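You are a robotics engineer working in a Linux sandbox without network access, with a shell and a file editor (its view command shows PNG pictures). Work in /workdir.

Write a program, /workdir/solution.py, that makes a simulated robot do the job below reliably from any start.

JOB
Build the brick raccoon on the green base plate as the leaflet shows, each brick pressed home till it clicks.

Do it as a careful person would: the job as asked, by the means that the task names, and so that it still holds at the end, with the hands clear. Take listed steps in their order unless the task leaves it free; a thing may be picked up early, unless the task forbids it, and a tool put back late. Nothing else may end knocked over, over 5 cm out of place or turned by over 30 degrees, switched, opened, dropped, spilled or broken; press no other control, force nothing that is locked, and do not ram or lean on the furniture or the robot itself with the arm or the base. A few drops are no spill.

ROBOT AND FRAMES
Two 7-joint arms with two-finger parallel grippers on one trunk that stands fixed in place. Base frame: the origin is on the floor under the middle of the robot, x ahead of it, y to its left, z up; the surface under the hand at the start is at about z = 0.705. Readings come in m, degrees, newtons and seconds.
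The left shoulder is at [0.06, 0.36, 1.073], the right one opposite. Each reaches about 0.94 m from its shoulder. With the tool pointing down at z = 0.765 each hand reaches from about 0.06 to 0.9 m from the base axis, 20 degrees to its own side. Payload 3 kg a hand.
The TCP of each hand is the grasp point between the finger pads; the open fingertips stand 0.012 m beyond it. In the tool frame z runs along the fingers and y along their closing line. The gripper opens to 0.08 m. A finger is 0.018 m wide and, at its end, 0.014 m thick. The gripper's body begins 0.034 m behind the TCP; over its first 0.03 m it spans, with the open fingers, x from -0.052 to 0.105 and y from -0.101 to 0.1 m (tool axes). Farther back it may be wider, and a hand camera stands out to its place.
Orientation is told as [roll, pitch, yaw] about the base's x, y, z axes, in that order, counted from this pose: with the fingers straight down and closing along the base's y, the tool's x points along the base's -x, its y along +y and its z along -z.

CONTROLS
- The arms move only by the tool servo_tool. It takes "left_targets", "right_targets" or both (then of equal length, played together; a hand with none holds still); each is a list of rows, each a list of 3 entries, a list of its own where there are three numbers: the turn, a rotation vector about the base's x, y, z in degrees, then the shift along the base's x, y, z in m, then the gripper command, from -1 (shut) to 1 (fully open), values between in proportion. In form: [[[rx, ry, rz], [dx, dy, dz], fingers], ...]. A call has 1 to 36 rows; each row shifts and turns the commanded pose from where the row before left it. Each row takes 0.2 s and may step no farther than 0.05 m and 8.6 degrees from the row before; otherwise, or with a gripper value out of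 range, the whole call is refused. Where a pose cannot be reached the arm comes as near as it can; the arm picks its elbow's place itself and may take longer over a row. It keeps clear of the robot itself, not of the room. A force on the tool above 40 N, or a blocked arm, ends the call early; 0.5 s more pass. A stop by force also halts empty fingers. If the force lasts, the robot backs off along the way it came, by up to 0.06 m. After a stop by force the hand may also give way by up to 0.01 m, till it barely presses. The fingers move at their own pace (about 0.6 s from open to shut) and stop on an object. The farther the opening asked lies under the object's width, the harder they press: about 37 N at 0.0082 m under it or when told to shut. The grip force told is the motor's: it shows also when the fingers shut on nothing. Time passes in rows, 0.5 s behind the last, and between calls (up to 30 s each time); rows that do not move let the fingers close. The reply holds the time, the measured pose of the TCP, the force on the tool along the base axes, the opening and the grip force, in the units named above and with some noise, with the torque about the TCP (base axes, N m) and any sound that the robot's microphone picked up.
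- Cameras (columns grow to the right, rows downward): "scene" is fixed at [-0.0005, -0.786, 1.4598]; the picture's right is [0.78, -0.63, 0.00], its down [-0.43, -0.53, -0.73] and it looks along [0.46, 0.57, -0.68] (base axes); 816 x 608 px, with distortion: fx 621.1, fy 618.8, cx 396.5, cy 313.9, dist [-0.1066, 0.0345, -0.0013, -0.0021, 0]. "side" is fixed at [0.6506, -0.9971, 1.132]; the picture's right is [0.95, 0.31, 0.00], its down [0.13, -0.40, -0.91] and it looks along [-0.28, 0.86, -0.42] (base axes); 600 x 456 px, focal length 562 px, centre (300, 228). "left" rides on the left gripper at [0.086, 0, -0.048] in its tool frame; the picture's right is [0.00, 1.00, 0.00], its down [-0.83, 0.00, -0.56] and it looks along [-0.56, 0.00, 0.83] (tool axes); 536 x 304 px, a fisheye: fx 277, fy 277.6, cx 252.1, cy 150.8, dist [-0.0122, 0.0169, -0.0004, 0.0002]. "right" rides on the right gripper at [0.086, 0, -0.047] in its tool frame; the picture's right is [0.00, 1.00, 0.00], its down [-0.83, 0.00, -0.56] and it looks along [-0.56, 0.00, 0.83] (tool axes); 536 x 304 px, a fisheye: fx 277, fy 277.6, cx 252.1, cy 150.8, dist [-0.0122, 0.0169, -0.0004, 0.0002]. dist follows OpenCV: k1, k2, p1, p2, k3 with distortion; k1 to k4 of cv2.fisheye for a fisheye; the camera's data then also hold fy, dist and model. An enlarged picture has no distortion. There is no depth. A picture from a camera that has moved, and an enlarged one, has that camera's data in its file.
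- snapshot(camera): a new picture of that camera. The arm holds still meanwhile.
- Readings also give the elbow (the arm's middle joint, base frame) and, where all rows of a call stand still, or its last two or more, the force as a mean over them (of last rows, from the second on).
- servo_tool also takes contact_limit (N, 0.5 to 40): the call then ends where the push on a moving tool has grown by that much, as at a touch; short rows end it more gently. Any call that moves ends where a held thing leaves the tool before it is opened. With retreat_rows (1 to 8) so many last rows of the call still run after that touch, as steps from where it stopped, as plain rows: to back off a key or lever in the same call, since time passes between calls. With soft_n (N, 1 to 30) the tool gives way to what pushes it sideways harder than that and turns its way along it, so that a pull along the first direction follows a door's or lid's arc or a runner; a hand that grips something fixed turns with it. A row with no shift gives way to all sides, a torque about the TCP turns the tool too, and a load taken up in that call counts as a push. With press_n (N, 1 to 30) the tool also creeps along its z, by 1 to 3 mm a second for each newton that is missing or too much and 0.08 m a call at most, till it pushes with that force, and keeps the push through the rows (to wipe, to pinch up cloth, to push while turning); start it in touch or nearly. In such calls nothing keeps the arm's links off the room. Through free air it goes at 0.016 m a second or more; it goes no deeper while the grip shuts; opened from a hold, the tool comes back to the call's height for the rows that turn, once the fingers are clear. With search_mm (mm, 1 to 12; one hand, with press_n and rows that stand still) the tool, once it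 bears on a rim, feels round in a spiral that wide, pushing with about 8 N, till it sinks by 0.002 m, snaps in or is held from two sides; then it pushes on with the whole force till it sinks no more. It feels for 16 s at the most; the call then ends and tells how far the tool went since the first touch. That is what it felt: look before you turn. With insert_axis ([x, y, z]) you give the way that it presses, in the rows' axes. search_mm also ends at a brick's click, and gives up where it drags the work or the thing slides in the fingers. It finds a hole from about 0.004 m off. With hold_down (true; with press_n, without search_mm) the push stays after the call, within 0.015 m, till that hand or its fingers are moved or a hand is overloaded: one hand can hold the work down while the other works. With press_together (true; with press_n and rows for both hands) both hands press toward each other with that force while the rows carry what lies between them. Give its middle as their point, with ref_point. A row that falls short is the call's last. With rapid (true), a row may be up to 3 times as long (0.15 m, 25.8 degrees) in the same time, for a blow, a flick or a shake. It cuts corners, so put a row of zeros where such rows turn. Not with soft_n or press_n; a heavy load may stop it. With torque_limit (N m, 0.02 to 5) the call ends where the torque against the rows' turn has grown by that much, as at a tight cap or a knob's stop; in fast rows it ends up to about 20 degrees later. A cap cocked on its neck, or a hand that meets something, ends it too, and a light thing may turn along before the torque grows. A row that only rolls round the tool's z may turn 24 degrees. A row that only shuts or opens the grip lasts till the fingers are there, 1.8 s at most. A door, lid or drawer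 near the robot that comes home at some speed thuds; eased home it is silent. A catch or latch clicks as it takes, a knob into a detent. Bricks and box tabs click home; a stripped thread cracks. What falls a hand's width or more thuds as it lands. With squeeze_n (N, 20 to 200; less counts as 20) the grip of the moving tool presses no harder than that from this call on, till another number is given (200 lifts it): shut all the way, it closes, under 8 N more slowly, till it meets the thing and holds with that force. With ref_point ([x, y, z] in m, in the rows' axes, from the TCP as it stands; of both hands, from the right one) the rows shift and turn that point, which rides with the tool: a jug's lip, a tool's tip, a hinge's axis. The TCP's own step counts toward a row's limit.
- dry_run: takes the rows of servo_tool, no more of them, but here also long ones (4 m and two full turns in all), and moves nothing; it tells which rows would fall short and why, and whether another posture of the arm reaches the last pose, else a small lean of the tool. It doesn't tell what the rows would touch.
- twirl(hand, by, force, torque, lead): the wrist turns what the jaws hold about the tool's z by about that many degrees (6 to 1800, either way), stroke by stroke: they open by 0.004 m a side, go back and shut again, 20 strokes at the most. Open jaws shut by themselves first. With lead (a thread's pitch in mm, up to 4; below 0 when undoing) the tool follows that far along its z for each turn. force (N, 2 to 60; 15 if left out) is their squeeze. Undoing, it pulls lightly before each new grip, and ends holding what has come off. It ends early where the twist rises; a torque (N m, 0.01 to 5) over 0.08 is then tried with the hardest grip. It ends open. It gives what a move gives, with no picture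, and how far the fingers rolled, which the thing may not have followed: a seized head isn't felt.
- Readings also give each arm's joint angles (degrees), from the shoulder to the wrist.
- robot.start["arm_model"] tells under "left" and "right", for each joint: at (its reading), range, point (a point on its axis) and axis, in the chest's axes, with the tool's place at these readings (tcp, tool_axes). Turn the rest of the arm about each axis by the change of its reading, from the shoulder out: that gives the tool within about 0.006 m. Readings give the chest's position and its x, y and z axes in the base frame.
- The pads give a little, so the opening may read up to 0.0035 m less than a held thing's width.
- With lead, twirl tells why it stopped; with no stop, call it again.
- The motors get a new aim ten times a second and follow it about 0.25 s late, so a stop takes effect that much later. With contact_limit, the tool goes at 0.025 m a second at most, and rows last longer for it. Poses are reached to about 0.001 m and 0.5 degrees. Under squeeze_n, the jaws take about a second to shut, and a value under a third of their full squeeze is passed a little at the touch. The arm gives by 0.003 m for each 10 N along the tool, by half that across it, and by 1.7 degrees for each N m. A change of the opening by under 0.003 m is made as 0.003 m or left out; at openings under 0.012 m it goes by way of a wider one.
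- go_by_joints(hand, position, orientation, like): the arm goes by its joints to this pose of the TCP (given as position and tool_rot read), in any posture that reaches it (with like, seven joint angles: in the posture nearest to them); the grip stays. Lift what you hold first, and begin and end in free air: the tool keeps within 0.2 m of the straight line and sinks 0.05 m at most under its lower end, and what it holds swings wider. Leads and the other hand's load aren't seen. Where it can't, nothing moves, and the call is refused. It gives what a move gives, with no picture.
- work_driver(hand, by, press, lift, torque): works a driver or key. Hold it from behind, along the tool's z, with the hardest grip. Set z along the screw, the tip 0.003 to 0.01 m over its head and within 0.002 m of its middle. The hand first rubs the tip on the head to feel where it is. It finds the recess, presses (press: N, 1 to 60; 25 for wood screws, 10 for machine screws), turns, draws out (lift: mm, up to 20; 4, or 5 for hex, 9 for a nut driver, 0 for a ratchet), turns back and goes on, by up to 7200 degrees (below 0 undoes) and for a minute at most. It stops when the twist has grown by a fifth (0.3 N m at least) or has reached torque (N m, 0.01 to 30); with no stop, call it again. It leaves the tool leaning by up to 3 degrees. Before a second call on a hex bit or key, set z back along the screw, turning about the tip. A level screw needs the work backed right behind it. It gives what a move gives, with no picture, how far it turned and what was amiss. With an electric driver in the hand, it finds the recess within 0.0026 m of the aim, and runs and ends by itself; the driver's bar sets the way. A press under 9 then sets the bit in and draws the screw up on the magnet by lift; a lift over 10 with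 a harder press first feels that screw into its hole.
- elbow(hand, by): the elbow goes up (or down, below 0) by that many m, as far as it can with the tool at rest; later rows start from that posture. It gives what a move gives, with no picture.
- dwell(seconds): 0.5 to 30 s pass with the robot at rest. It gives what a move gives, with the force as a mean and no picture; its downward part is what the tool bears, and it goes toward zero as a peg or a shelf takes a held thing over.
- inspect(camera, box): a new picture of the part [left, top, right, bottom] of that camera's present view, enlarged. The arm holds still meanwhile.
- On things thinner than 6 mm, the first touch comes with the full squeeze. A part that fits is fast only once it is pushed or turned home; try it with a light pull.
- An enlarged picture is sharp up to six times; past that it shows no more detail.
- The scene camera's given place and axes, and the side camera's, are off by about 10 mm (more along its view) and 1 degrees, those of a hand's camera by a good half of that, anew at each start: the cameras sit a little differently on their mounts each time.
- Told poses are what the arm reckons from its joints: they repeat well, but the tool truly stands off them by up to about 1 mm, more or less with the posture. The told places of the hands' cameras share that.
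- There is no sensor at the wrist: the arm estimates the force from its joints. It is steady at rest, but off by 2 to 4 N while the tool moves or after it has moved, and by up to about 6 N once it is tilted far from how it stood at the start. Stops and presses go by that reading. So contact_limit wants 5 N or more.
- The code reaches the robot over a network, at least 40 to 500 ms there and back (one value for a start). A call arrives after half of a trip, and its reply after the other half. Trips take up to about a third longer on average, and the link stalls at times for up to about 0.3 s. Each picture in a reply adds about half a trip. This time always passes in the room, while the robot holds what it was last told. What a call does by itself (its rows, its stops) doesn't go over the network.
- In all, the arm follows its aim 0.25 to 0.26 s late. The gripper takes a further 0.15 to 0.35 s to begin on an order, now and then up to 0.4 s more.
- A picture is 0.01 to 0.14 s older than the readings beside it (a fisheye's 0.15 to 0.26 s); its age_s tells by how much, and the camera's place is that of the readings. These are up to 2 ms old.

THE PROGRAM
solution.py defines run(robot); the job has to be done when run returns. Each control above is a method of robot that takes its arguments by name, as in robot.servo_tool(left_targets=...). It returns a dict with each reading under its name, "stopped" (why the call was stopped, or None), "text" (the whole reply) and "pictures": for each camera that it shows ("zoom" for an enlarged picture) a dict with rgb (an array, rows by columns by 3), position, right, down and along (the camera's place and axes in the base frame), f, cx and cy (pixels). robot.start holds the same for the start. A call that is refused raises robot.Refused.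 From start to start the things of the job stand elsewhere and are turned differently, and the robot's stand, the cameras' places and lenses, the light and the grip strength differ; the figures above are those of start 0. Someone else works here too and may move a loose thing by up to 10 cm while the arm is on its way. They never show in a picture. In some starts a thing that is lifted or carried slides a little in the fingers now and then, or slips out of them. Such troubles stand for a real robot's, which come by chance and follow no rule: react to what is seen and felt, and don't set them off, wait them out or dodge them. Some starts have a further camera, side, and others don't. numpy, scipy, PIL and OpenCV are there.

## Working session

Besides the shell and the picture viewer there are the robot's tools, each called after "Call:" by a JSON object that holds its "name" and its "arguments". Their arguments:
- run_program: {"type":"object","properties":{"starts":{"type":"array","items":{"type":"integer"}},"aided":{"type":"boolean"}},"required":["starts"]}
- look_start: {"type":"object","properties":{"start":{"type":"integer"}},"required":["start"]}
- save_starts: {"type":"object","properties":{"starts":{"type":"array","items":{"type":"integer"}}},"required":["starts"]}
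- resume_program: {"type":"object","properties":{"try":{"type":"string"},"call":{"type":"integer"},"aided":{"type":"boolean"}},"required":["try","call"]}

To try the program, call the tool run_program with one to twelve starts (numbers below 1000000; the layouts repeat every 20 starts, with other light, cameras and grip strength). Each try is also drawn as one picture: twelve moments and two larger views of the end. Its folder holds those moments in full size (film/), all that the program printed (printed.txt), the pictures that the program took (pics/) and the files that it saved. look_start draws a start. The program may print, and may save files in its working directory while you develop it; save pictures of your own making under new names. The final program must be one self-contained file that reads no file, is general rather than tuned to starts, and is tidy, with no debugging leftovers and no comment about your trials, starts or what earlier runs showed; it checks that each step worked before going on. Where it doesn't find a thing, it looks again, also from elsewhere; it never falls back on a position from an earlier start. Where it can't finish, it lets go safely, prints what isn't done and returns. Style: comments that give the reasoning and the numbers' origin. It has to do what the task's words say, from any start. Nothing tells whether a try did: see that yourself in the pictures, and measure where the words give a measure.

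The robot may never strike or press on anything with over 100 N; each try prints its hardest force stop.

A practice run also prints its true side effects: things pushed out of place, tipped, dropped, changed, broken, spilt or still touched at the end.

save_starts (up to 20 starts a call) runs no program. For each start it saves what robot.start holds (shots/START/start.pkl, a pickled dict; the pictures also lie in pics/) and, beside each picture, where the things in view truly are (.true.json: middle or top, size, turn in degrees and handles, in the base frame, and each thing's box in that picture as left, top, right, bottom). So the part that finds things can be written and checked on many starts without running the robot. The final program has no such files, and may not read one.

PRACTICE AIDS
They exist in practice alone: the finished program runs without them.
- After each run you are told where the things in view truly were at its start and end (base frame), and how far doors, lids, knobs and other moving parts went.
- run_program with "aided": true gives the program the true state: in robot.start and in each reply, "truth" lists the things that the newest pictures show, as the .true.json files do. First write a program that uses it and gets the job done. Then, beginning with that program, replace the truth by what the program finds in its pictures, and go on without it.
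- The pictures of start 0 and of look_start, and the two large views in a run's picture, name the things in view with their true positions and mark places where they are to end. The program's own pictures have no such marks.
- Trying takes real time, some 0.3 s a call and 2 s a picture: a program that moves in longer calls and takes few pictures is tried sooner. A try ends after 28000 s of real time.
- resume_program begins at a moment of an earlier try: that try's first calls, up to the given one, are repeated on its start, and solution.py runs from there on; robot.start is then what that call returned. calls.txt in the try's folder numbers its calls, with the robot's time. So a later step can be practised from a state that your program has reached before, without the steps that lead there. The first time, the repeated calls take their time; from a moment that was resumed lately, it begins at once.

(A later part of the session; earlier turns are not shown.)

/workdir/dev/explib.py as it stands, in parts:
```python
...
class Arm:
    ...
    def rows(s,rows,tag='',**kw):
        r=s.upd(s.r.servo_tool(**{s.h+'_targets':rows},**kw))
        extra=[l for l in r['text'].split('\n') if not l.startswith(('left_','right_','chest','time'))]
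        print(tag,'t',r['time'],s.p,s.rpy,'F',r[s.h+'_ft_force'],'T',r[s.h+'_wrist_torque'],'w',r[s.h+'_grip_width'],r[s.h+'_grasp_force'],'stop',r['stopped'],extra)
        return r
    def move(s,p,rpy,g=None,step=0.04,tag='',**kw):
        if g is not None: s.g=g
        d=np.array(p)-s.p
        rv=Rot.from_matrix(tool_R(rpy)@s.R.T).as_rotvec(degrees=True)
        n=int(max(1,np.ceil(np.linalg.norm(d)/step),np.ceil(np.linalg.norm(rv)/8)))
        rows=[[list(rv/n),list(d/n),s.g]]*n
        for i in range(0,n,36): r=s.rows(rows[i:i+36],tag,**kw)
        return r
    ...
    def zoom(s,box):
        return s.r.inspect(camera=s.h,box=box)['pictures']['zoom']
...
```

```bash
cd /workdir; d=$(ls -d runs/* | tail -1); cat $d/printed.txt | cut -c1-420; ls $d/pics/*.png
```

```text
 t 2.9 [0.3504 0.4504 1.0495] [-0.1 -0.1 -0.1] F [-1.5, -1.3, 0.8] T [0.1, -0.21, -0.05] w 0.08 0.0 stop None ["left joints allow a turn about the tool's z of: [250.0, -190.0]"]
over t 4.8 [ 0.3426 -0.5397  0.9499] [  0.   -0.1 -41.1] F [1.3, 0.2, -0.5] T [-0.03, 0.27, -0.11] w 0.08 0.1 stop None ["right joints allow a turn about the tool's z of: [150.0, -260.0]"]
over t 6.5 [ 0.344  -0.5401  0.8004] [ -0.1   0.  -40.9] F [1.1, 1.3, -0.1] T [-0.12, 0.15, 0.15] w 0.08 0.0 stop None ["right joints allow a turn about the tool's z of: [160.0, -270.0]"]
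over t 8.0 [ 0.3432 -0.5402  0.76  ] [ -0.1   0.1 -41. ] F [0.9, 0.8, 0.1] T [-0.05, 0.15, -0.02] w 0.08 0.0 stop None ["right joints allow a turn about the tool's z of: [160.0, -270.0]"]
down t 10.1 [ 0.3429 -0.5403  0.7226] [  0.4   0.2 -41. ] F [0.2, -0.2, 0.0] T [0.01, 0.15, -0.02] w 0.08 0.0 stop None ["right joints allow a turn about the tool's z of: [170.0, -280.0]"]
grip t 12.3 [ 0.3429 -0.5402  0.7226] [  0.4   0.2 -41. ] F [0.8, 0.3, 0.7] T [0.03, 0.2, -0.07] w 0.0469 37.3 stop None ["right joints allow a turn about the tool's z of: [170.0, -280.0]"]
up t 14.0 [ 0.3426 -0.5401  0.8004] [ -0.1  -0.4 -41. ] F [0.6, 0.2, -0.9] T [0.02, 0.12, -0.07] w 0.0469 37.2 stop None ["right joints allow a turn about the tool's z of: [160.0, -270.0]"]
carry t 17.5 [ 0.5092 -0.0373  0.8001] [-0.2  0.   6.9] F [1.5, -1.0, -0.2] T [0.12, 0.28, -0.02] w 0.0469 36.2 stop None ["right joints allow a turn about the tool's z of: [130.0, -280.0]"]
low t 19.6 [ 0.51   -0.0379  0.7436] [0.2 0.2 7.4] F [0.3, -0.8, -1.2] T [-0.11, 0.13, 0.15] w 0.0469 37.7 stop None ["right joints allow a turn about the tool's z of: [130.0, -280.0]"]
low t 21.0 [ 0.5097 -0.0393  0.7364] [-0.1  0.   6.7] F [1.9, 0.5, 1.0] T [-0.12, 0.3, 0.14] w 0.0469 37.3 stop None ["right joints allow a turn about the tool's z of: [130.0, -280.0]"]
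still t 22.4 [ 0.5097 -0.039   0.7367] [-0.1  0.   6.8] F [1.7, 0.6, 1.1] T [-0.11, 0.27, 0.13] w 0.0469 37.0 stop None ["right joints allow a turn about the tool's z of: [130.0, -280.0]"]
step t 24.0 [ 0.5098 -0.0389  0.7356] [-0.1  0.   6.8] F [0.2, -0.4, 0.0] T [0.0, 0.17, 0.18] w 0.0469 36.8 stop None ["right joints allow a turn about the tool's z of: [130.0, -280.0]"]
step t 25.5 [ 0.5097 -0.0389  0.7346] [-0.1  0.   6.8] F [0.5, 0.7, 0.8] T [-0.13, 0.21, 0.16] w 0.0469 37.1 stop None ["right joints allow a turn about the tool's z of: [130.0, -280.0]"]
step t 27.1 [ 0.5098 -0.0388  0.7335] [-0.1  0.   6.8] F [1.4, 0.4, 1.3] T [-0.1, 0.29, 0.09] w 0.0469 37.4 stop None ["right joints allow a turn about the tool's z of: [130.0, -280.0]"]
step t 28.6 [ 0.51   -0.0387  0.7326] [-0.1  0.   6.7] F [1.1, 0.3, 2.3] T [-0.13, 0.22, 0.09] w 0.0469 37.1 stop None ["right joints allow a turn about the tool's z of: [130.0, -280.0]"]
step t 30.2 [ 0.51   -0.0387  0.7324] [-0.1  0.   6.7] F [0.7, 0.2, 3.1] T [-0.15, 0.23, 0.09] w 0.0469 36.9 stop None ["right joints allow a turn about the tool's z of: [130.0, -280.0]"]
step t 31.7 [ 0.51   -0.0387  0.7322] [-0.1  0.   6.7] F [0.1, -0.4, 5.4] T [-0.11, 0.25, 0.08] w 0.0469 36.8 stop None ["right joints allow a turn about the tool's z of: [130.0, -280.0]"]
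step t 33.3 [ 0.5101 -0.0386  0.7321] [-0.1  0.   6.7] F [-0.7, -0.8, 8.0] T [-0.18, 0.24, 0.07] w 0.0469 37.0 stop None ["right joints allow a turn about the tool's z of: [130.0, -280.0]"]
step t 34.8 [ 0.51   -0.0386  0.732 ] [-0.1  0.   6.8] F [-1.2, -1.4, 10.4] T [-0.16, 0.27, 0.09] w 0.0469 36.7 stop None ["right joints allow a turn about the tool's z of: [130.0, -280.0]"]
step t 36.4 [ 0.5102 -0.0384  0.7319] [-0.1  0.   6.8] F [-1.9, -1.9, 12.8] T [-0.2, 0.25, 0.09] w 0.0469 37.1 stop None ["right joints allow a turn about the tool's z of: [130.0, -280.0]"]
step t 37.9 [ 0.5105 -0.0382  0.7318] [-0.1 -0.1  6.8] F [-2.5, -1.8, 14.9] T [-0.23, 0.26, 0.1] w 0.0469 37.3 stop None ["right joints allow a turn about the tool's z of: [130.0, -280.0]"]
step t 39.5 [ 0.5105 -0.0382  0.7318] [-0.1 -0.1  6.8] F [-2.5, -1.7, 15.0] T [-0.24, 0.25, 0.1] w 0.0469 36.9 stop None ["right joints allow a turn about the tool's z of: [130.0, -280.0]"]
step t 41.0 [ 0.5105 -0.0382  0.7317] [ 0.  -0.1  6.8] F [-2.5, -1.1, 16.7] T [-0.28, 0.23, 0.06] w 0.0469 36.7 stop None ["right joints allow a turn about the tool's z of: [130.0, -280.0]"]
step t 42.6 [ 0.5105 -0.0381  0.7298] [ 0.  -0.1  6.8] F [-1.7, -1.8, 14.0] T [-0.12, 0.27, 0.08] w 0.0469 37.1 stop None ["right joints allow a turn about the tool's z of: [130.0, -280.0]"]
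step t 44.1 [ 0.5105 -0.0381  0.7297] [ 0.  -0.2  6.8] F [-2.2, -2.1, 15.8] T [-0.17, 0.26, 0.05] w 0.0469 37.4 stop None ["right joints allow a turn about the tool's z of: [130.0, -280.0]"]
time: 44.1
left_position: [0.3502, 0.4502, 1.0494]
left_tool_rot: [0.0, 0.0, -0.1]
left_ft_force: [-0.7, -1.9, 0.1]
left_mean force: [-0.77, -1.98, 0.23]
left_wrist_torque: [0.16, -0.03, 0.0]
left_grip_width: 0.08
left_grasp_force: 0.1
left_joint angles: [-1.9, -46.1, -14.7, 161.3, -11.8, 64.4, -7.2]
left_elbow: [-0.113, 0.3749, 1.3499]
right_position: [0.5105, -0.0381, 0.7297]
right_tool_rot: [0.0, -0.2, 6.8]
right_ft_force: [-2.2, -2.1, 15.8]
right_mean force: [-2.19, -2.17, 15.78]
right_wrist_torque: [-0.17, 0.26, 0.05]
right_grip_width: 0.0469
right_grasp_force: 37.4
right_joint angles: [26.8, 38.5, 7.2, 122.2, -13.5, 20.0, 38.3]
right_elbow: [0.2881, -0.233, 1.2689]
right joints allow a turn about the tool's z of: [130.0, -280.0]
chest position: [-0.0002, -0.0001, 1.0729]
chest axes: [[1.0, 0.0, 0.0003], [0.0, 1.0, 0.0], [-0.0003, 0.0, 1.0]]
grip t 46.3 [ 0.5102 -0.0382  0.7296] [-0.1  0.   6.8] F [2.0, -0.2, 0.0] T [-0.07, 0.32, 0.09] w 0.0799 0.0 stop None ["right joints allow a turn about the tool's z of: [130.0, -280.0]"]
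up t 47.5 [ 0.5095 -0.0389  0.7928] [-0.1 -0.1  6.8] F [2.0, 0.0, -0.8] T [-0.02, 0.22, -0.08] w 0.0799 0.0 stop None ["right joints allow a turn about the tool's z of: [130.0, -280.0]"]
[{'name': 'green base plate', 'centre': [0.494, -0.034, 0.71], 'size': [0.16, 0.096, 0.011], 'yaw': -173.0, 'tilt': 0, 'foot_top_z': [0.705, 0.716]}, {'name': 'black two-by-three brick', 'centre': [0.528, -0.317, 0.722], 'size': [0.048, 0.032, 0.023], 'yaw': -102.0, 'tilt': 0, 'foot_top_z': [0.71, 0.733]}, {'name': 'black two-by-three brick', 'centre': [0.51, -0.04, 0.724], 'size': [0.048, 0.032, 0.023], 'yaw': -83.0
runs/005_start0/pics/000_left.png
runs/005_start0/pics/000_right.png
runs/005_start0/pics/000_scene.png
runs/005_start0/pics/000_side.png
runs/005_start0/pics/005_zoom.png
runs/005_start0/pics/007_right.png
runs/005_start0/pics/009_zoom.png
runs/005_start0/pics/012_zoom.png
runs/005_start0/pics/016_right.png
runs/005_start0/pics/017_zoom.png
runs/005_start0/pics/019_zoom.png
runs/005_start0/pics/040_zoom.png
runs/005_start0/pics/043_zoom.png
```

```bash
cd /workdir; cat > dev/mont.py <<'EOF'
import cv2,numpy as np,sys
def mont(ims,out,cols=4,size=None,gain=1.0):
    ims=[cv2.imread(i) if isinstance(i,str) else i for i in ims]
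    if size is None: size=(max(i.shape[1] for i in ims),max(i.shape[0] for i in ims))
    o=[]
    for i in ims:
        s=min(size[0]/i.shape[1],size[1]/i.shape[0])
        j=cv2.resize(i,(int(i.shape[1]*s),int(i.shape[0]*s)),interpolation=cv2.INTER_AREA if s<1 else cv2.INTER_LINEAR)
        k=np.zeros((size[1],size[0],3),np.uint8); k[:j.shape[0],:j.shape[1]]=j; o.append(k)
    while len(o)%cols: o.append(o[0]*0)
    im=np.vstack([np.hstack(o[i:i+cols]) for i in range(0,len(o),cols)])
    if gain!=1: im=(255*(im/255.)**(1/gain)).astype(np.uint8)
    cv2.imwrite(out,im)
if __name__=='__main__':
    mont(sys.argv[4:],sys.argv[1],int(sys.argv[2]),None,float(sys.argv[3]))
EOF
cd runs/005_start0/pics; python3 /workdir/dev/mont.py /workdir/view/m.png 3 1.4 005_zoom.png 007_right.png 009_zoom.png 012_zoom.png 016_right.png 017_zoom.png 019_zoom.png 040_zoom.png 043_zoom.png; cat 009_zoom.json 017_zoom.json
```

```text
{"position": [0.2778, -0.484, 0.7704], "right": [0.6564, 0.7544, 0.0065], "down": [0.6226, -0.5465, 0.5602], "along": [0.4261, -0.3636, -0.8284], "f": 802.9, "cx": 268.1, "cy": -30.7, "age_s": 0.182}{"position": [0.4238, -0.0475, 0.8476], "right": [-0.1184, 0.993, -0.0018], "down": [0.8214, 0.099, 0.5619], "along": [0.5581, 0.0651, -0.8273], "f": 616.2, "cx": 268.1, "cy": 126.7, "age_s": 0.202}
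```

View /workdir/view/m.png

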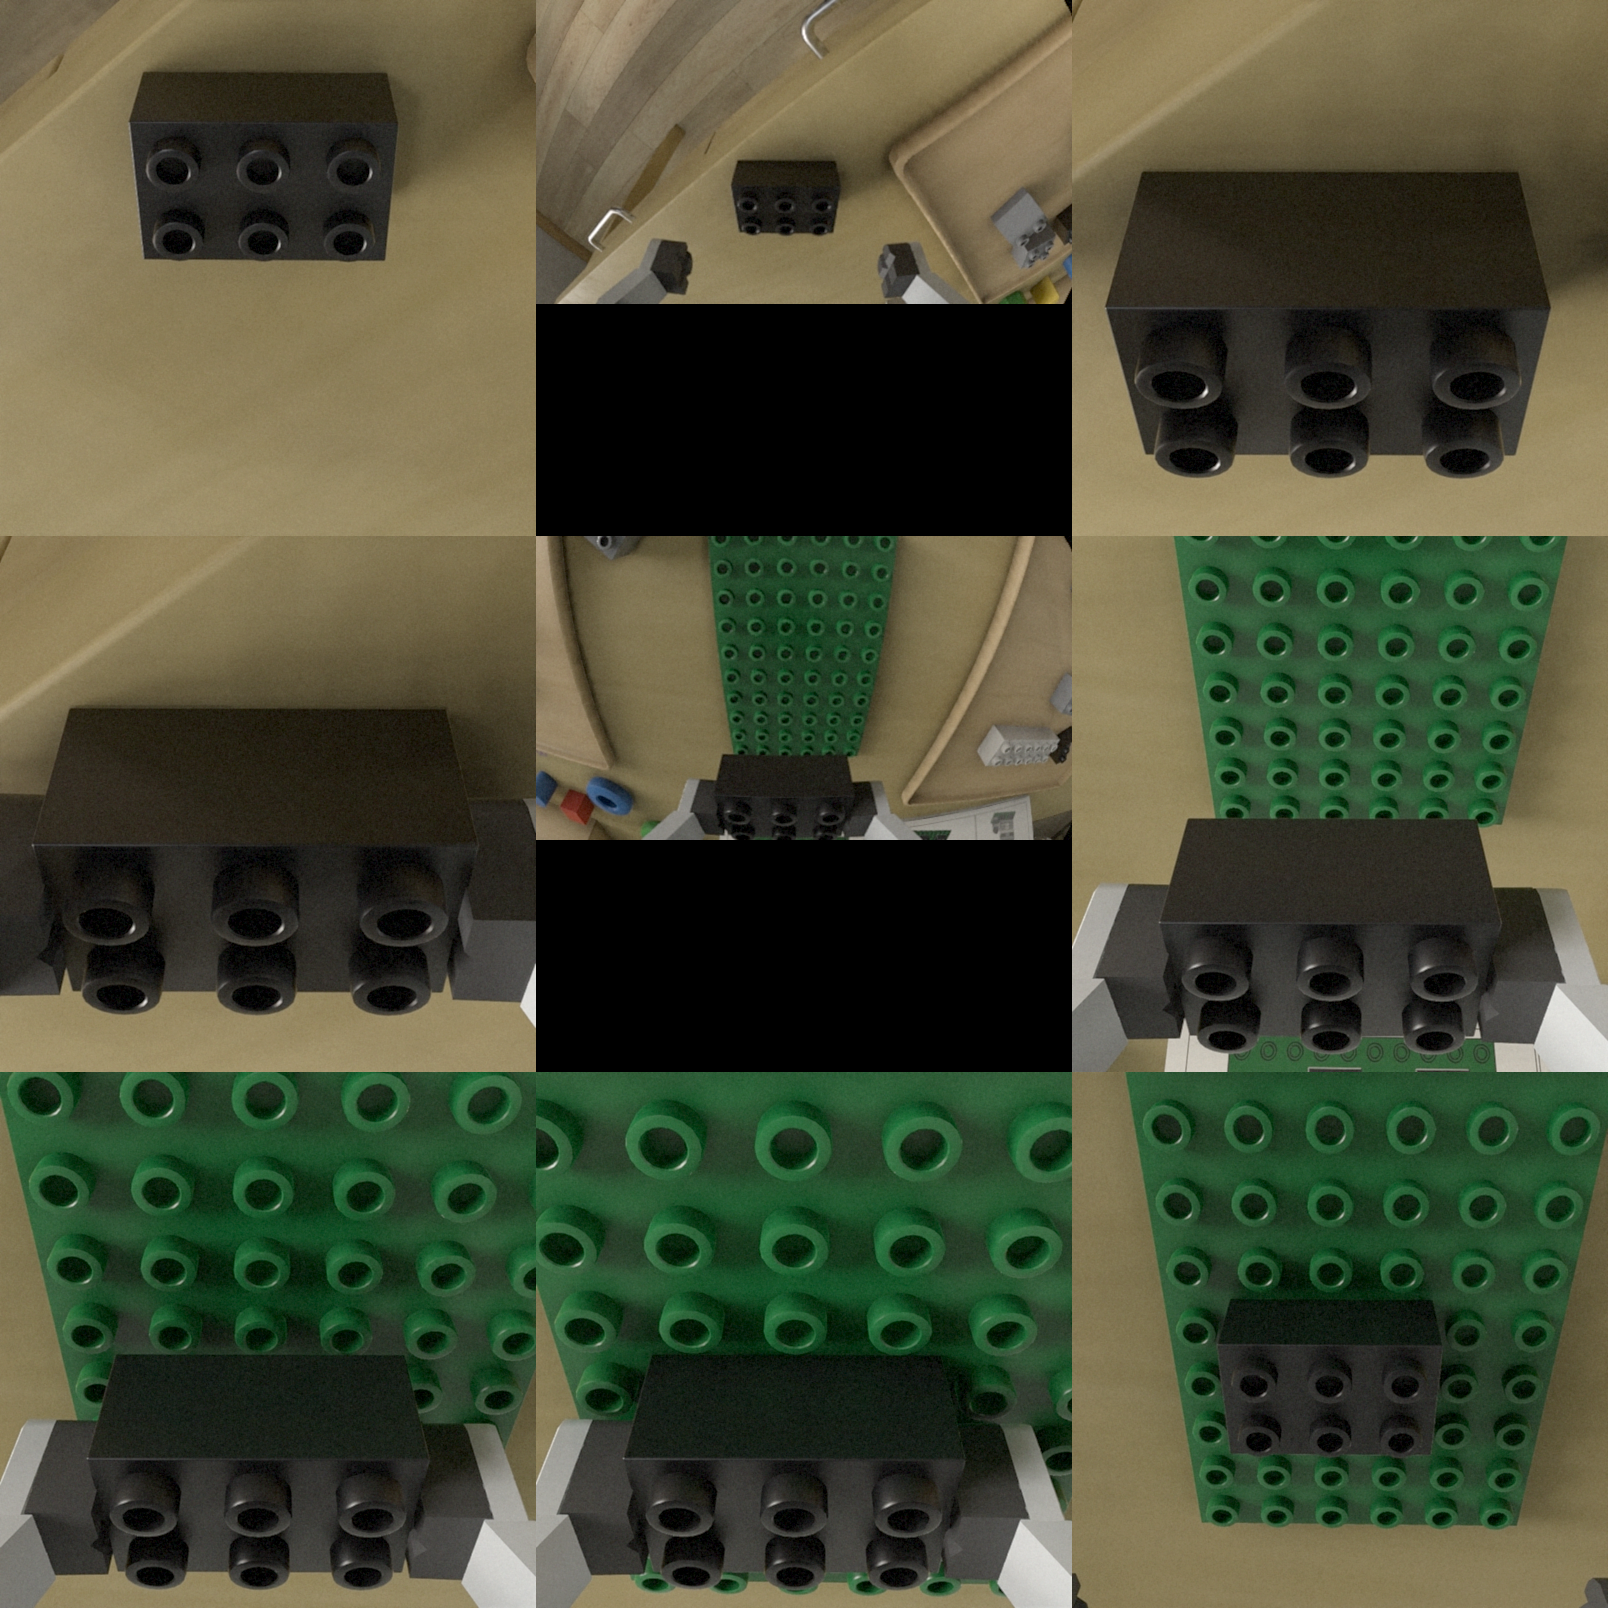

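View /workdir/runs/005_start0/film.png

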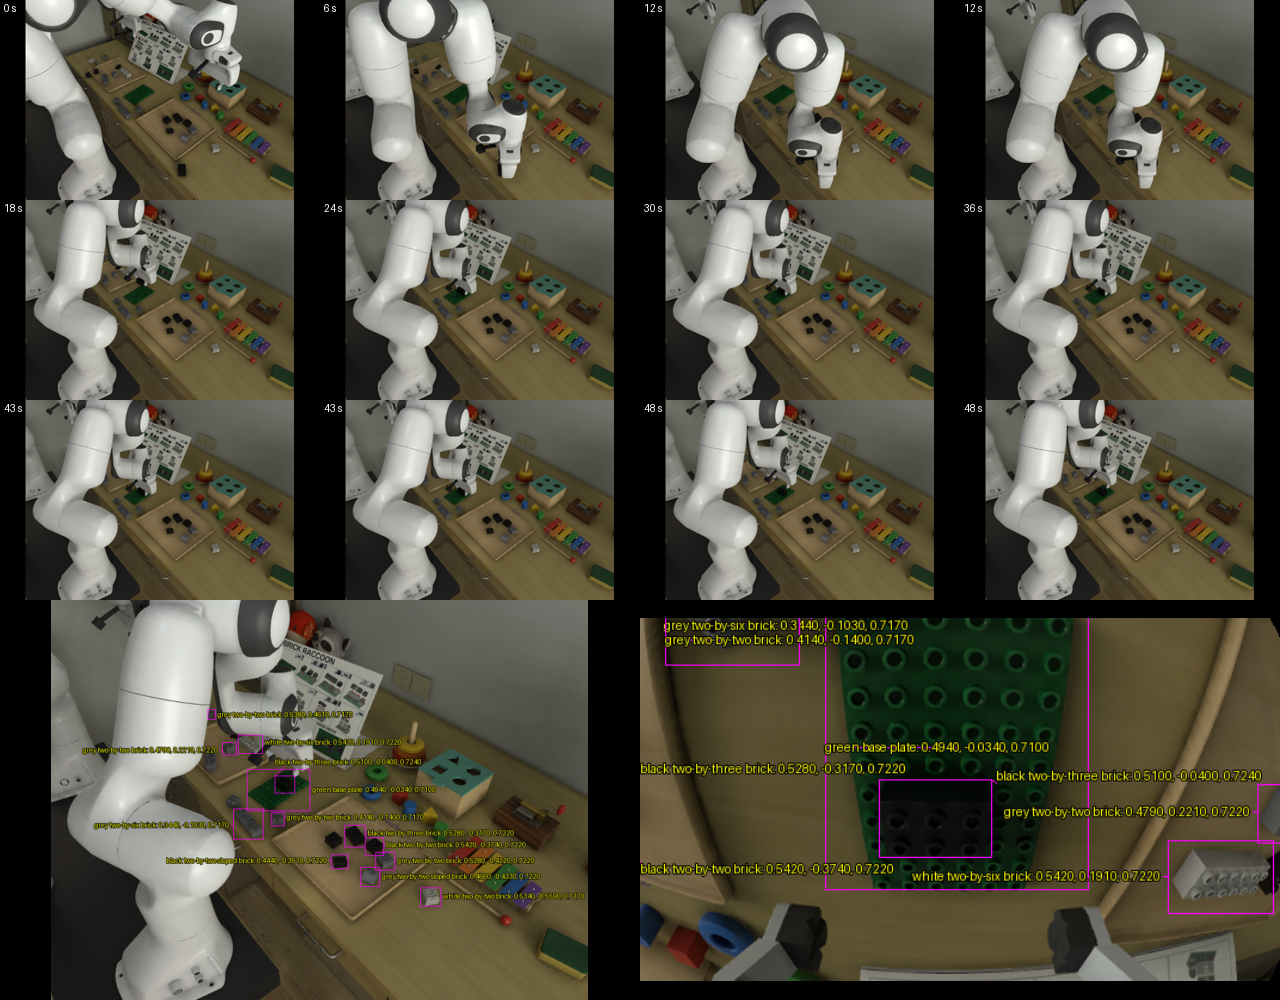

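```bash
cd /workdir; sed -n 26,36p runs/005_start0/calls.txt; sed -i "s/if not l.startswith(('left_','right_','chest','time'))/if not l.startswith(('left_','right_','chest','time')) and 'joints allow' not in l/" dev/explib.py; cat > dev/e2.py <<'EOF'
def run(robot):
    np.set_printoptions(precision=4,suppress=True)
    A=Arm(robot,'right'); A.g=-1
    for i in range(10):
        r=A.rows([[[0,0,0],[0,0,-0.001],-1]]+[[[0,0,0],[0,0,0],-1]]*2,'step')
        if r['stopped']: break
    print([k for k in r])
    A.zoom([150,100,354,304])
    print(r['truth'][0], r['truth'][2])
    r=A.rows([[[0,0,0],[0,0,0],-1]]*5,'press',press_n=30)
    A.rows([[[0,0,0],[0,0,0],-1]]*3,'still')
    A.rows([[[0,0,0],[0,0,0],0.6]]*1,'open')
    r=A.rows([[[0,0,0],[0,0,0.02],0.6]]*2,'up')
    print(r['truth'][0], r['truth'][2])
EOF
cat dev/explib.py dev/e2.py > solution.py
```

```text
26 34.8 s servo_tool
27 36.4 s servo_tool
28 37.9 s servo_tool
29 39.5 s servo_tool
30 41.0 s servo_tool
31 42.6 s servo_tool
32 44.1 s servo_tool
33 44.4 s inspect
34 46.3 s servo_tool
35 47.5 s servo_tool
36 47.7 s inspect
```

Call:
{"name": "resume_program", "arguments": {"try": "005_start0", "call": 32, "aided": true}}

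```text
start 0: the program ran to its end; ended at 54 s after 8 calls; force stops 2, the hardest at 40 N; side effects: none; picture: runs/006_start0/film.png
truly, at the start (base frame, m): green base plate middle [0.493, -0.032, 0.71], turned -173.0 degrees; black two-by-three brick middle [0.528, -0.317, 0.722], turned -102.0 degrees; black two-by-three brick middle [0.343, -0.54, 0.717], turned -131.0 degrees; grey two-by-two brick middle [0.479, 0.221, 0.722], turned 87.0 degrees; grey two-by-six brick middle [0.344, -0.103, 0.717], turned -93.0 degrees; black two-by-two brick middle [0.401, 0.326, 0.722], turned 68.0 degrees; grey two-by-two brick middle [0.538, 0.461, 0.717], turned 53.0 degrees; white two-by-two brick middle [0.534, -0.559, 0.717], turned 149.0 degrees; grey two-by-two brick middle [0.528, -0.422, 0.722], turned -105.0 degrees; grey two-by-two brick middle [0.414, -0.14, 0.717], turned 142.0 degrees; grey two-by-two sloped brick middle [0.457, 0.409, 0.717], turned -2.0 degrees; white two-by-two brick middle [0.439, 0.476, 0.717], turned -57.0 degrees; grey two-by-two sloped brick middle [0.466, -0.433, 0.722], turned -163.0 degrees; black two-by-two sloped brick middle [0.444, -0.351, 0.722], turned 61.0 degrees; white two-by-six brick middle [0.542, 0.191, 0.722], turned -89.0 degrees; black two-by-two brick middle [0.542, -0.374, 0.722], turned 90.0 degrees
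truly, at the end (base frame, m): green base plate middle [0.495, -0.032, 0.71], turned -173.0 degrees; black two-by-three brick middle [0.528, -0.317, 0.722], turned -102.0 degrees; black two-by-three brick middle [0.512, -0.038, 0.723], turned -83.0 degrees; grey two-by-two brick middle [0.479, 0.221, 0.722], turned 87.0 degrees; grey two-by-six brick middle [0.344, -0.103, 0.717], turned -93.0 degrees; black two-by-two brick middle [0.401, 0.326, 0.722], turned 68.0 degrees; grey two-by-two brick middle [0.538, 0.461, 0.717], turned 53.0 degrees; white two-by-two brick middle [0.534, -0.559, 0.717], turned 149.0 degrees; grey two-by-two brick middle [0.528, -0.422, 0.722], turned -105.0 degrees; grey two-by-two brick middle [0.414, -0.14, 0.717], turned 142.0 degrees; grey two-by-two sloped brick middle [0.457, 0.409, 0.717], turned -2.0 degrees; white two-by-two brick middle [0.439, 0.476, 0.717], turned -57.0 degrees; grey two-by-two sloped brick middle [0.466, -0.433, 0.722], turned -163.0 degrees; black two-by-two sloped brick middle [0.444, -0.351, 0.722], turned 61.0 degrees; white two-by-six brick middle [0.542, 0.191, 0.722], turned -89.0 degrees; black two-by-two brick middle [0.542, -0.374, 0.722], turned 90.0 degrees
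.7288] [ 0.1 -0.3  6.8] F [2.2, 0.5, -0.2] T [-0.02, 0.25, 0.03] w 0.0469 36.8 stop stopped in row 2 (right hand): the force on the tool passed its limit at 40 N (the readings are from after the stop); the commanded pose is now the measured one ['stops so far: 1, the hardest at 40 N', 'stopped in row 2 (right hand): the force on the tool passed its limit at 40 N (the readings are from after the stop); the commanded pose is now the measured one']
['stopped', 'text', 'time', 'left_position', 'left_tool_rot', 'left_ft_force', 'left_wrist_torque', 'left_grip_width', 'left_grasp_force', 'left_joint angles', 'left_elbow', 'right_position', 'right_tool_rot', 'right_ft_force', 'right_wrist_torque', 'right_grip_width', 'right_grasp_force', 'right_joint angles', 'right_elbow', "right joints allow a turn about the tool's z of", 'chest position', 'chest axes', 'stops so far', 'stopped in row 2 (right hand)', 'truth', 'pictures']
{'name': 'green base plate', 'centre': [0.494, -0.032, 0.71], 'size': [0.16, 0.096, 0.011], 'yaw': -173.0, 'tilt': 0, 'foot_top_z': [0.705, 0.716]} {'name': 'black two-by-three brick', 'centre': [0.51, -0.038, 0.723], 'size': [0.048, 0.032, 0.023], 'yaw': -83.0, 'tilt': 0, 'foot_top_z': [0.711, 0.735]}
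press t 49.7 [ 0.5125 -0.0366  0.7288] [ 0.1 -0.3  6.8] F [-0.2, -0.3, 0.1] T [0.08, 0.03, 0.01] w 0.0469 36.9 stop stopped in row 4 (right hand): the force on the tool passed its limit at 40 N (the readings are from after the stop); the commanded pose is now the measured one ['stops so far: 2, the hardest at 40 N', 'stopped in row 4 (right hand): the force on the tool passed its limit at 40 N (the readings are from after the stop); the commanded pose is now the measured one']
still t 51.1 [ 0.5127 -0.0365  0.7288] [ 0.1 -0.3  6.8] F [-0.2, 0.2, -0.5] T [0.02, 0.05, 0.0] w 0.0469 37.4 stop None ['stops so far: 2, the hardest at 40 N']
open t 52.5 [ 0.5126 -0.0366  0.7287] [ 0.1 -0.3  6.8] F [-0.2, 0.6, -0.3] T [0.03, 0.09, 0.0] w 0.0638 0.0 stop None ['stops so far: 2, the hardest at 40 N']
up t 53.6 [ 0.5122 -0.0365  0.768 ] [ 0.1 -0.3  6.8] F [1.3, 1.2, -1.8] T [0.07, 0.23, -0.15] w 0.0638 0.1 stop None ['stops so far: 2, the hardest at 40 N']
{'name': 'green base plate', 'centre': [0.495, -0.032, 0.71], 'size': [0.16, 0.096, 0.011], 'yaw': -173.0, 'tilt': 0, 'foot_top_z': [0.705, 0.716]} {'name': 'black two-by-three brick', 'centre': [0.512, -0.038, 0.723], 'size': [0.048, 0.032, 0.023], 'yaw': -83.0, 'tilt': 0, 'foot_top_z': [0.711, 0.735]}
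```

```bash
cd /workdir; d=$(ls -d runs/* | tail -1); cat $d/printed.txt | cut -c1-620
```

```text
step t 45.5 [ 0.5107 -0.038   0.729 ] [ 0.1 -0.1  6.8] F [-2.6, -2.2, 16.9] T [-0.11, 0.28, 0.06] w 0.0469 37.5 stop None ['heard: click']
step t 46.8 [ 0.511  -0.0378  0.7289] [ 0.1 -0.1  6.8] F [-1.7, -3.0, 20.5] T [0.4, 0.62, 0.19] w 0.0469 36.8 stop None []
step t 48.0 [ 0.5109 -0.0375  0.7288] [ 0.1 -0.3  6.8] F [2.2, 0.5, -0.2] T [-0.02, 0.25, 0.03] w 0.0469 36.8 stop stopped in row 2 (right hand): the force on the tool passed its limit at 40 N (the readings are from after the stop); the commanded pose is now the measured one ['stops so far: 1, the hardest at 40 N', 'stopped in row 2 (right hand): the force on the tool passed its limit at 40 N (the readings are from after the stop); the commanded pose is now the measured one']
['stopped', 'text', 'time', 'left_position', 'left_tool_rot', 'left_ft_force', 'left_wrist_torque', 'left_grip_width', 'left_grasp_force', 'left_joint angles', 'left_elbow', 'right_position', 'right_tool_rot', 'right_ft_force', 'right_wrist_torque', 'right_grip_width', 'right_grasp_force', 'right_joint angles', 'right_elbow', "right joints allow a turn about the tool's z of", 'chest position', 'chest axes', 'stops so far', 'stopped in row 2 (right hand)', 'truth', 'pictures']
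{'name': 'green base plate', 'centre': [0.494, -0.032, 0.71], 'size': [0.16, 0.096, 0.011], 'yaw': -173.0, 'tilt': 0, 'foot_top_z': [0.705, 0.716]} {'name': 'black two-by-three brick', 'centre': [0.51, -0.038, 0.723], 'size': [0.048, 0.032, 0.023], 'yaw': -83.0, 'tilt': 0, 'foot_top_z': [0.711, 0.735]}
press t 49.7 [ 0.5125 -0.0366  0.7288] [ 0.1 -0.3  6.8] F [-0.2, -0.3, 0.1] T [0.08, 0.03, 0.01] w 0.0469 36.9 stop stopped in row 4 (right hand): the force on the tool passed its limit at 40 N (the readings are from after the stop); the commanded pose is now the measured one ['stops so far: 2, the hardest at 40 N', 'stopped in row 4 (right hand): the force on the tool passed its limit at 40 N (the readings are from after the stop); the commanded pose is now the measured one']
still t 51.1 [ 0.5127 -0.0365  0.7288] [ 0.1 -0.3  6.8] F [-0.2, 0.2, -0.5] T [0.02, 0.05, 0.0] w 0.0469 37.4 stop None ['stops so far: 2, the hardest at 40 N']
open t 52.5 [ 0.5126 -0.0366  0.7287] [ 0.1 -0.3  6.8] F [-0.2, 0.6, -0.3] T [0.03, 0.09, 0.0] w 0.0638 0.0 stop None ['stops so far: 2, the hardest at 40 N']
up t 53.6 [ 0.5122 -0.0365  0.768 ] [ 0.1 -0.3  6.8] F [1.3, 1.2, -1.8] T [0.07, 0.23, -0.15] w 0.0638 0.1 stop None ['stops so far: 2, the hardest at 40 N']
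{'name': 'green base plate', 'centre': [0.495, -0.032, 0.71], 'size': [0.16, 0.096, 0.011], 'yaw': -173.0, 'tilt': 0, 'foot_top_z': [0.705, 0.716]} {'name': 'black two-by-three brick', 'centre': [0.512, -0.038, 0.723], 'size': [0.048, 0.032, 0.023], 'yaw': -83.0, 'tilt': 0, 'foot_top_z': [0.711, 0.735]}
```

```bash
cd /workdir; cat > dev/stats.py <<'EOF'
import json,numpy as np,glob
import cv2
def truth(s):
    th={}
    for f in glob.glob(f'/workdir/shots/{s}/pics/*.true.json'):
        for x in json.load(open(f))['things']: th[(x['name'],tuple(x['centre']))]=x
    return list(th.values())
def poly(t):
    a=np.radians(t['yaw']); R=np.array([[np.cos(a),-np.sin(a)],[np.sin(a),np.cos(a)]])
    return np.array(t['centre'][:2])+(np.array([[1,1],[-1,1],[-1,-1],[1,-1]])*np.array(t['size'][:2])/2)@R.T
def gap(a,b):
    return min(min(-cv2.pointPolygonTest((q*1000).astype(np.float32),(float(p[0]*1000),float(p[1]*1000)),True) for p in pp) for pp,q in ((a,b),(b,a)))
if __name__=='__main__':
  for s in range(20):
    T=truth(s); pl=[t for t in T if 'plate' in t['name']][0]; B=[t for t in T if 'brick' in t['name']]
    c=np.array([t['centre'] for t in B]); 
    g=[min(gap(poly(a),poly(b)) for b in B if b is not a) for a in B]
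    gp=sorted(gap(poly(a),poly(pl)) for a in B)
    rl=np.hypot(c[:,0]-.06,c[:,1]-.36); rr=np.hypot(c[:,0]-.06,c[:,1]+.36)
    p=pl['centre']
    print(s,p[:2],pl['yaw'],'x',c[:,0].min(),c[:,0].max(),'y',c[:,1].min(),c[:,1].max(),'gaps',np.round(sorted(g)[:6:2]),'toplate',np.round(gp[:3]),'reach brick %.2f plate L %.2f R %.2f'%(np.minimum(rl,rr).max(),np.hypot(p[0]-.06,p[1]-.36),np.hypot(p[0]-.06,p[1]+.36)),set(t['tilt'] for t in B),set(t['foot_top_z'][0] for t in B))
EOF
python3 dev/stats.py
cat > dev/e3.py <<'EOF'
def run(robot):
    np.set_printoptions(precision=4,suppress=True)
    A=Arm(robot,'right'); L=Arm(robot,'left')
    T=robot.start['truth']; pl=np.array(T[0]['centre'])
    out=[]
    def shot(a,box):
        p=a.zoom(box); p=dict(p); p['tcp']=a.p.copy(); p['rpy']=a.rpy.copy(); p['hand']=a.h; out.append(p)
    x=pl[0]-0.07
    for a,sg in ((L,1),(A,-1)):
        a.move([x,sg*0.33,1.03],[0,0,0])
    for a,sg in ((A,-1),(L,1)):
        for y in (0.5,0.28,0.06):
            a.move([x,pl[1]+sg*y,1.0],[0,20,0])
            shot(a,[122,0,382,200])
        a.move([x-0.1,sg*0.45,1.03],[0,0,0])
    pickle.dump((out,T),open('survey.pkl','wb'))
EOF
cat dev/explib.py dev/e3.py > solution.py
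```

```text
0 [0.493, -0.032] -173.0 x 0.343 0.542 y -0.559 0.476 gaps [14. 14. 29.] toplate [ 29.  52. 118.] reach brick 0.51 plate L 0.58 R 0.54 {0} {0.71, 0.705}
1 [0.648, 0.028] -74.0 x 0.431 0.655 y -0.516 0.474 gaps [28. 29. 29.] toplate [23. 76. 90.] reach brick 0.62 plate L 0.68 R 0.70 {0} {0.71, 0.705}
2 [0.581, -0.023] -100.0 x 0.388 0.605 y -0.478 0.484 gaps [19. 28. 29.] toplate [21. 60. 84.] reach brick 0.57 plate L 0.65 R 0.62 {0} {0.71, 0.705}
3 [0.691, -0.015] -140.0 x 0.527 0.713 y -0.4 0.504 gaps [13. 13. 24.] toplate [35. 63. 97.] reach brick 0.65 plate L 0.73 R 0.72 {0} {0.71, 0.705}
4 [0.664, -0.033] -90.0 x 0.482 0.714 y -0.51 0.488 gaps [29. 30. 31.] toplate [43. 45. 66.] reach brick 0.67 plate L 0.72 R 0.69 {0} {0.71, 0.705}
5 [0.543, -0.053] -156.0 x 0.375 0.558 y -0.553 0.471 gaps [17. 26. 29.] toplate [18. 38. 67.] reach brick 0.51 plate L 0.64 R 0.57 {0} {0.71, 0.705}
6 [0.512, 0.011] -95.0 x 0.394 0.57 y -0.395 0.518 gaps [19. 23. 28.] toplate [18. 40. 51.] reach brick 0.55 plate L 0.57 R 0.58 {0} {0.71, 0.705}
7 [0.656, 0.107] -10.0 x 0.431 0.665 y -0.298 0.633 gaps [29. 37. 37.] toplate [ 31.  56. 111.] reach brick 0.69 plate L 0.65 R 0.76 {0} {0.71, 0.705}
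8 [0.511, 0.062] -76.0 x 0.335 0.547 y -0.475 0.565 gaps [28. 29. 31.] toplate [28. 46. 71.] reach brick 0.57 plate L 0.54 R 0.62 {0} {0.71, 0.705}
9 [0.679, 0.081] -11.0 x 0.538 0.752 y -0.348 0.541 gaps [21. 23. 25.] toplate [23. 45. 57.] reach brick 0.73 plate L 0.68 R 0.76 {0} {0.71, 0.705}
10 [0.659, 0.022] 153.0 x 0.426 0.642 y -0.379 0.523 gaps [21. 21. 22.] toplate [ 73.  93. 117.] reach brick 0.61 plate L 0.69 R 0.71 {0} {0.71, 0.705}
11 [0.709, 0.011] -148.0 x 0.482 0.697 y -0.474 0.466 gaps [24. 28. 29.] toplate [ 37. 101. 108.] reach brick 0.64 plate L 0.74 R 0.75 {0} {0.71, 0.705}
12 [0.658, 0.077] 28.0 x 0.514 0.676 y -0.472 0.582 gaps [15. 20. 25.] toplate [ 78.  98. 109.] reach brick 0.63 plate L 0.66 R 0.74 {0} {0.71, 0.705}
13 [0.638, -0.093] -27.0 x 0.432 0.649 y -0.515 0.497 gaps [19. 28. 29.] toplate [33. 49. 65.] reach brick 0.61 plate L 0.73 R 0.64 {0} {0.71, 0.705}
14 [0.74, -0.028] 123.0 x 0.531 0.745 y -0.571 0.463 gaps [24. 29. 33.] toplate [ 78.  94. 110.] reach brick 0.70 plate L 0.78 R 0.76 {0} {0.71, 0.705}
15 [0.522, 0.06] 77.0 x 0.329 0.563 y -0.449 0.569 gaps [22. 28. 28.] toplate [34. 82. 99.] reach brick 0.52 plate L 0.55 R 0.62 {0} {0.71, 0.705}
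16 [0.724, 0.123] 53.0 x 0.563 0.763 y -0.426 0.589 gaps [12. 31. 31.] toplate [24. 77. 97.] reach brick 0.71 plate L 0.71 R 0.82 {0} {0.71, 0.705}
17 [0.602, -0.022] -68.0 x 0.389 0.602 y -0.488 0.517 gaps [26. 29. 39.] toplate [39. 71. 71.] reach brick 0.55 plate L 0.66 R 0.64 {0} {0.71, 0.705}
18 [0.697, -0.062] 28.0 x 0.48 0.692 y -0.461 0.471 gaps [24. 28. 29.] toplate [54. 65. 68.] reach brick 0.65 plate L 0.76 R 0.70 {0} {0.71, 0.705}
19 [0.695, 0.045] -155.0 x 0.486 0.707 y -0.386 0.542 gaps [23. 28. 28.] toplate [ 50.  81. 109.] reach brick 0.67 plate L 0.71 R 0.75 {0} {0.71, 0.705}
```

Call:
{"name": "run_program", "arguments": {"starts": [3], "aided": true}}

```text
start 3: the program ran to its end; ended at 22 s after 16 calls; force stops 0; side effects: none; picture: runs/007_start3/film.png
truly, at the start (base frame, m): green base plate middle [0.691, -0.015, 0.71], turned -140.0 degrees; black two-by-three brick middle [0.66, -0.249, 0.722], turned 86.0 degrees; black two-by-three brick middle [0.536, -0.382, 0.722], turned 31.0 degrees; grey two-by-two brick middle [0.629, 0.271, 0.722], turned 87.0 degrees; grey two-by-six brick middle [0.541, -0.216, 0.722], turned 88.0 degrees; black two-by-two brick middle [0.713, 0.402, 0.722], turned -49.0 degrees; grey two-by-two brick middle [0.559, 0.405, 0.722], turned 12.0 degrees; white two-by-two brick middle [0.603, -0.4, 0.722], turned 83.0 degrees; grey two-by-two brick middle [0.593, -0.196, 0.722], turned -34.0 degrees; grey two-by-two brick middle [0.557, -0.001, 0.717], turned 51.0 degrees; grey two-by-two sloped brick middle [0.654, 0.504, 0.717], turned -163.0 degrees; white two-by-two brick middle [0.527, 0.064, 0.717], turned 20.0 degrees; grey two-by-two sloped brick middle [0.656,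 -0.189, 0.722], turned -50.0 degrees; black two-by-two sloped brick middle [0.602, -0.312, 0.722], turned 93.0 degrees; white two-by-six brick middle [0.692, 0.241, 0.722], turned -89.0 degrees; black two-by-two brick middle [0.664, -0.388, 0.722], turned -110.0 degrees
truly, at the end (base frame, m): green base plate middle [0.691, -0.015, 0.71], turned -140.0 degrees; black two-by-three brick middle [0.66, -0.249, 0.722], turned 86.0 degrees; black two-by-three brick middle [0.536, -0.382, 0.722], turned 31.0 degrees; grey two-by-two brick middle [0.629, 0.271, 0.722], turned 87.0 degrees; grey two-by-six brick middle [0.541, -0.216, 0.722], turned 88.0 degrees; black two-by-two brick middle [0.713, 0.402, 0.722], turned -49.0 degrees; grey two-by-two brick middle [0.559, 0.405, 0.722], turned 12.0 degrees; white two-by-two brick middle [0.603, -0.4, 0.722], turned 83.0 degrees; grey two-by-two brick middle [0.593, -0.196, 0.722], turned -34.0 degrees; grey two-by-two brick middle [0.557, -0.001, 0.717], turned 51.0 degrees; grey two-by-two sloped brick middle [0.654, 0.504, 0.717], turned -163.0 degrees; white two-by-two brick middle [0.527, 0.064, 0.717], turned 20.0 degrees; grey two-by-two sloped brick middle [0.656, -0.189, 0.722], turned -50.0 degrees; black two-by-two sloped brick middle [0.602, -0.312, 0.722], turned 93.0 degrees; white two-by-six brick middle [0.692, 0.241, 0.722], turned -89.0 degrees; black two-by-two brick middle [0.664, -0.388, 0.722], turned -110.0 degrees
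 t 1.7 [0.6208 0.3306 1.03  ] [0.  0.1 0. ] F [-0.2, -0.4, 0.1] T [0.07, -0.2, 0.01] w 0.0799 0.0 stop None []
 t 3.0 [ 0.6214 -0.3306  1.0298] [0.1 0.1 0. ] F [0.2, 0.2, 1.9] T [-0.06, 0.42, -0.01] w 0.0799 0.2 stop None []
 t 4.8 [ 0.6209 -0.5156  0.9992] [ 0.  19.9 -0.1] F [-0.9, -0.1, 0.9] T [-0.2, 0.02, 0.44] w 0.0799 0.0 stop None []
 t 7.1 [ 0.6207 -0.2933  1.    ] [-0.2 19.8 -0.2] F [-1.6, 0.3, 0.8] T [-0.07, -0.08, 0.37] w 0.0799 0.1 stop None []
 t 9.3 [ 0.6209 -0.0751  1.0009] [ 0.  20.2  0.3] F [-2.1, -1.8, 1.0] T [-0.06, -0.16, 0.18] w 0.0799 0.0 stop None []
 t 13.1 [ 0.5218 -0.4495  1.03  ] [ 0.1  0.1 -0.1] F [-1.0, 0.5, 1.6] T [0.04, -0.02, 0.16] w 0.0799 0.1 stop None []
 t 14.6 [0.6211 0.4846 1.0003] [-0.3 19.7  0.1] F [1.0, 0.0, 0.3] T [-0.04, -0.17, 0.01] w 0.0799 0.0 stop None []
 t 16.9 [0.6209 0.2652 1.0002] [ 0.3 20.   0.1] F [0.7, 0.2, -1.5] T [-0.12, -0.02, 0.13] w 0.0799 0.1 stop None []
 t 19.1 [0.6213 0.0449 1.0001] [ 0.3 20.   0.1] F [1.1, 0.8, 0.2] T [-0.1, 0.06, 0.04] w 0.0799 0.1 stop None []
 t 22.4 [0.5208 0.4497 1.0292] [-0.3  0.2 -0.4] F [0.5, 0.0, 0.6] T [0.03, -0.07, 0.18] w 0.0799 0.0 stop None []
```

```bash
cd /workdir; d=$(ls -d runs/* | tail -1); cat $d/printed.txt | cut -c1-220; ls $d; python3 dev/mont.py view/m.png 3 1.2 $d/pics/*zoom.png; cat $(ls $d/pics/*zoom.json | head -1)
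```

```text
 t 1.7 [0.6208 0.3306 1.03  ] [0.  0.1 0. ] F [-0.2, -0.4, 0.1] T [0.07, -0.2, 0.01] w 0.0799 0.0 stop None []
 t 3.0 [ 0.6214 -0.3306  1.0298] [0.1 0.1 0. ] F [0.2, 0.2, 1.9] T [-0.06, 0.42, -0.01] w 0.0799 0.2 stop None []
 t 4.8 [ 0.6209 -0.5156  0.9992] [ 0.  19.9 -0.1] F [-0.9, -0.1, 0.9] T [-0.2, 0.02, 0.44] w 0.0799 0.0 stop None []
 t 7.1 [ 0.6207 -0.2933  1.    ] [-0.2 19.8 -0.2] F [-1.6, 0.3, 0.8] T [-0.07, -0.08, 0.37] w 0.0799 0.1 stop None []
 t 9.3 [ 0.6209 -0.0751  1.0009] [ 0.  20.2  0.3] F [-2.1, -1.8, 1.0] T [-0.06, -0.16, 0.18] w 0.0799 0.0 stop None []
 t 13.1 [ 0.5218 -0.4495  1.03  ] [ 0.1  0.1 -0.1] F [-1.0, 0.5, 1.6] T [0.04, -0.02, 0.16] w 0.0799 0.1 stop None []
 t 14.6 [0.6211 0.4846 1.0003] [-0.3 19.7  0.1] F [1.0, 0.0, 0.3] T [-0.04, -0.17, 0.01] w 0.0799 0.0 stop None []
 t 16.9 [0.6209 0.2652 1.0002] [ 0.3 20.   0.1] F [0.7, 0.2, -1.5] T [-0.12, -0.02, 0.13] w 0.0799 0.1 stop None []
 t 19.1 [0.6213 0.0449 1.0001] [ 0.3 20.   0.1] F [1.1, 0.8, 0.2] T [-0.1, 0.06, 0.04] w 0.0799 0.1 stop None []
 t 22.4 [0.5208 0.4497 1.0292] [-0.3  0.2 -0.4] F [0.5, 0.0, 0.6] T [0.03, -0.07, 0.18] w 0.0799 0.0 stop None []
calls.txt
film
film.png
pics
printed.txt
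solution.py
survey.pkl
{"position": [0.5557, -0.5148, 1.0739], "right": [0.003, 1.0, -0.0016], "down": [0.9689, -0.0025, 0.2475], "along": [0.2475, -0.0023, -0.9689], "f": 468.1, "cx": 268.0, "cy": 377.4, "age_s": 0.18}
```

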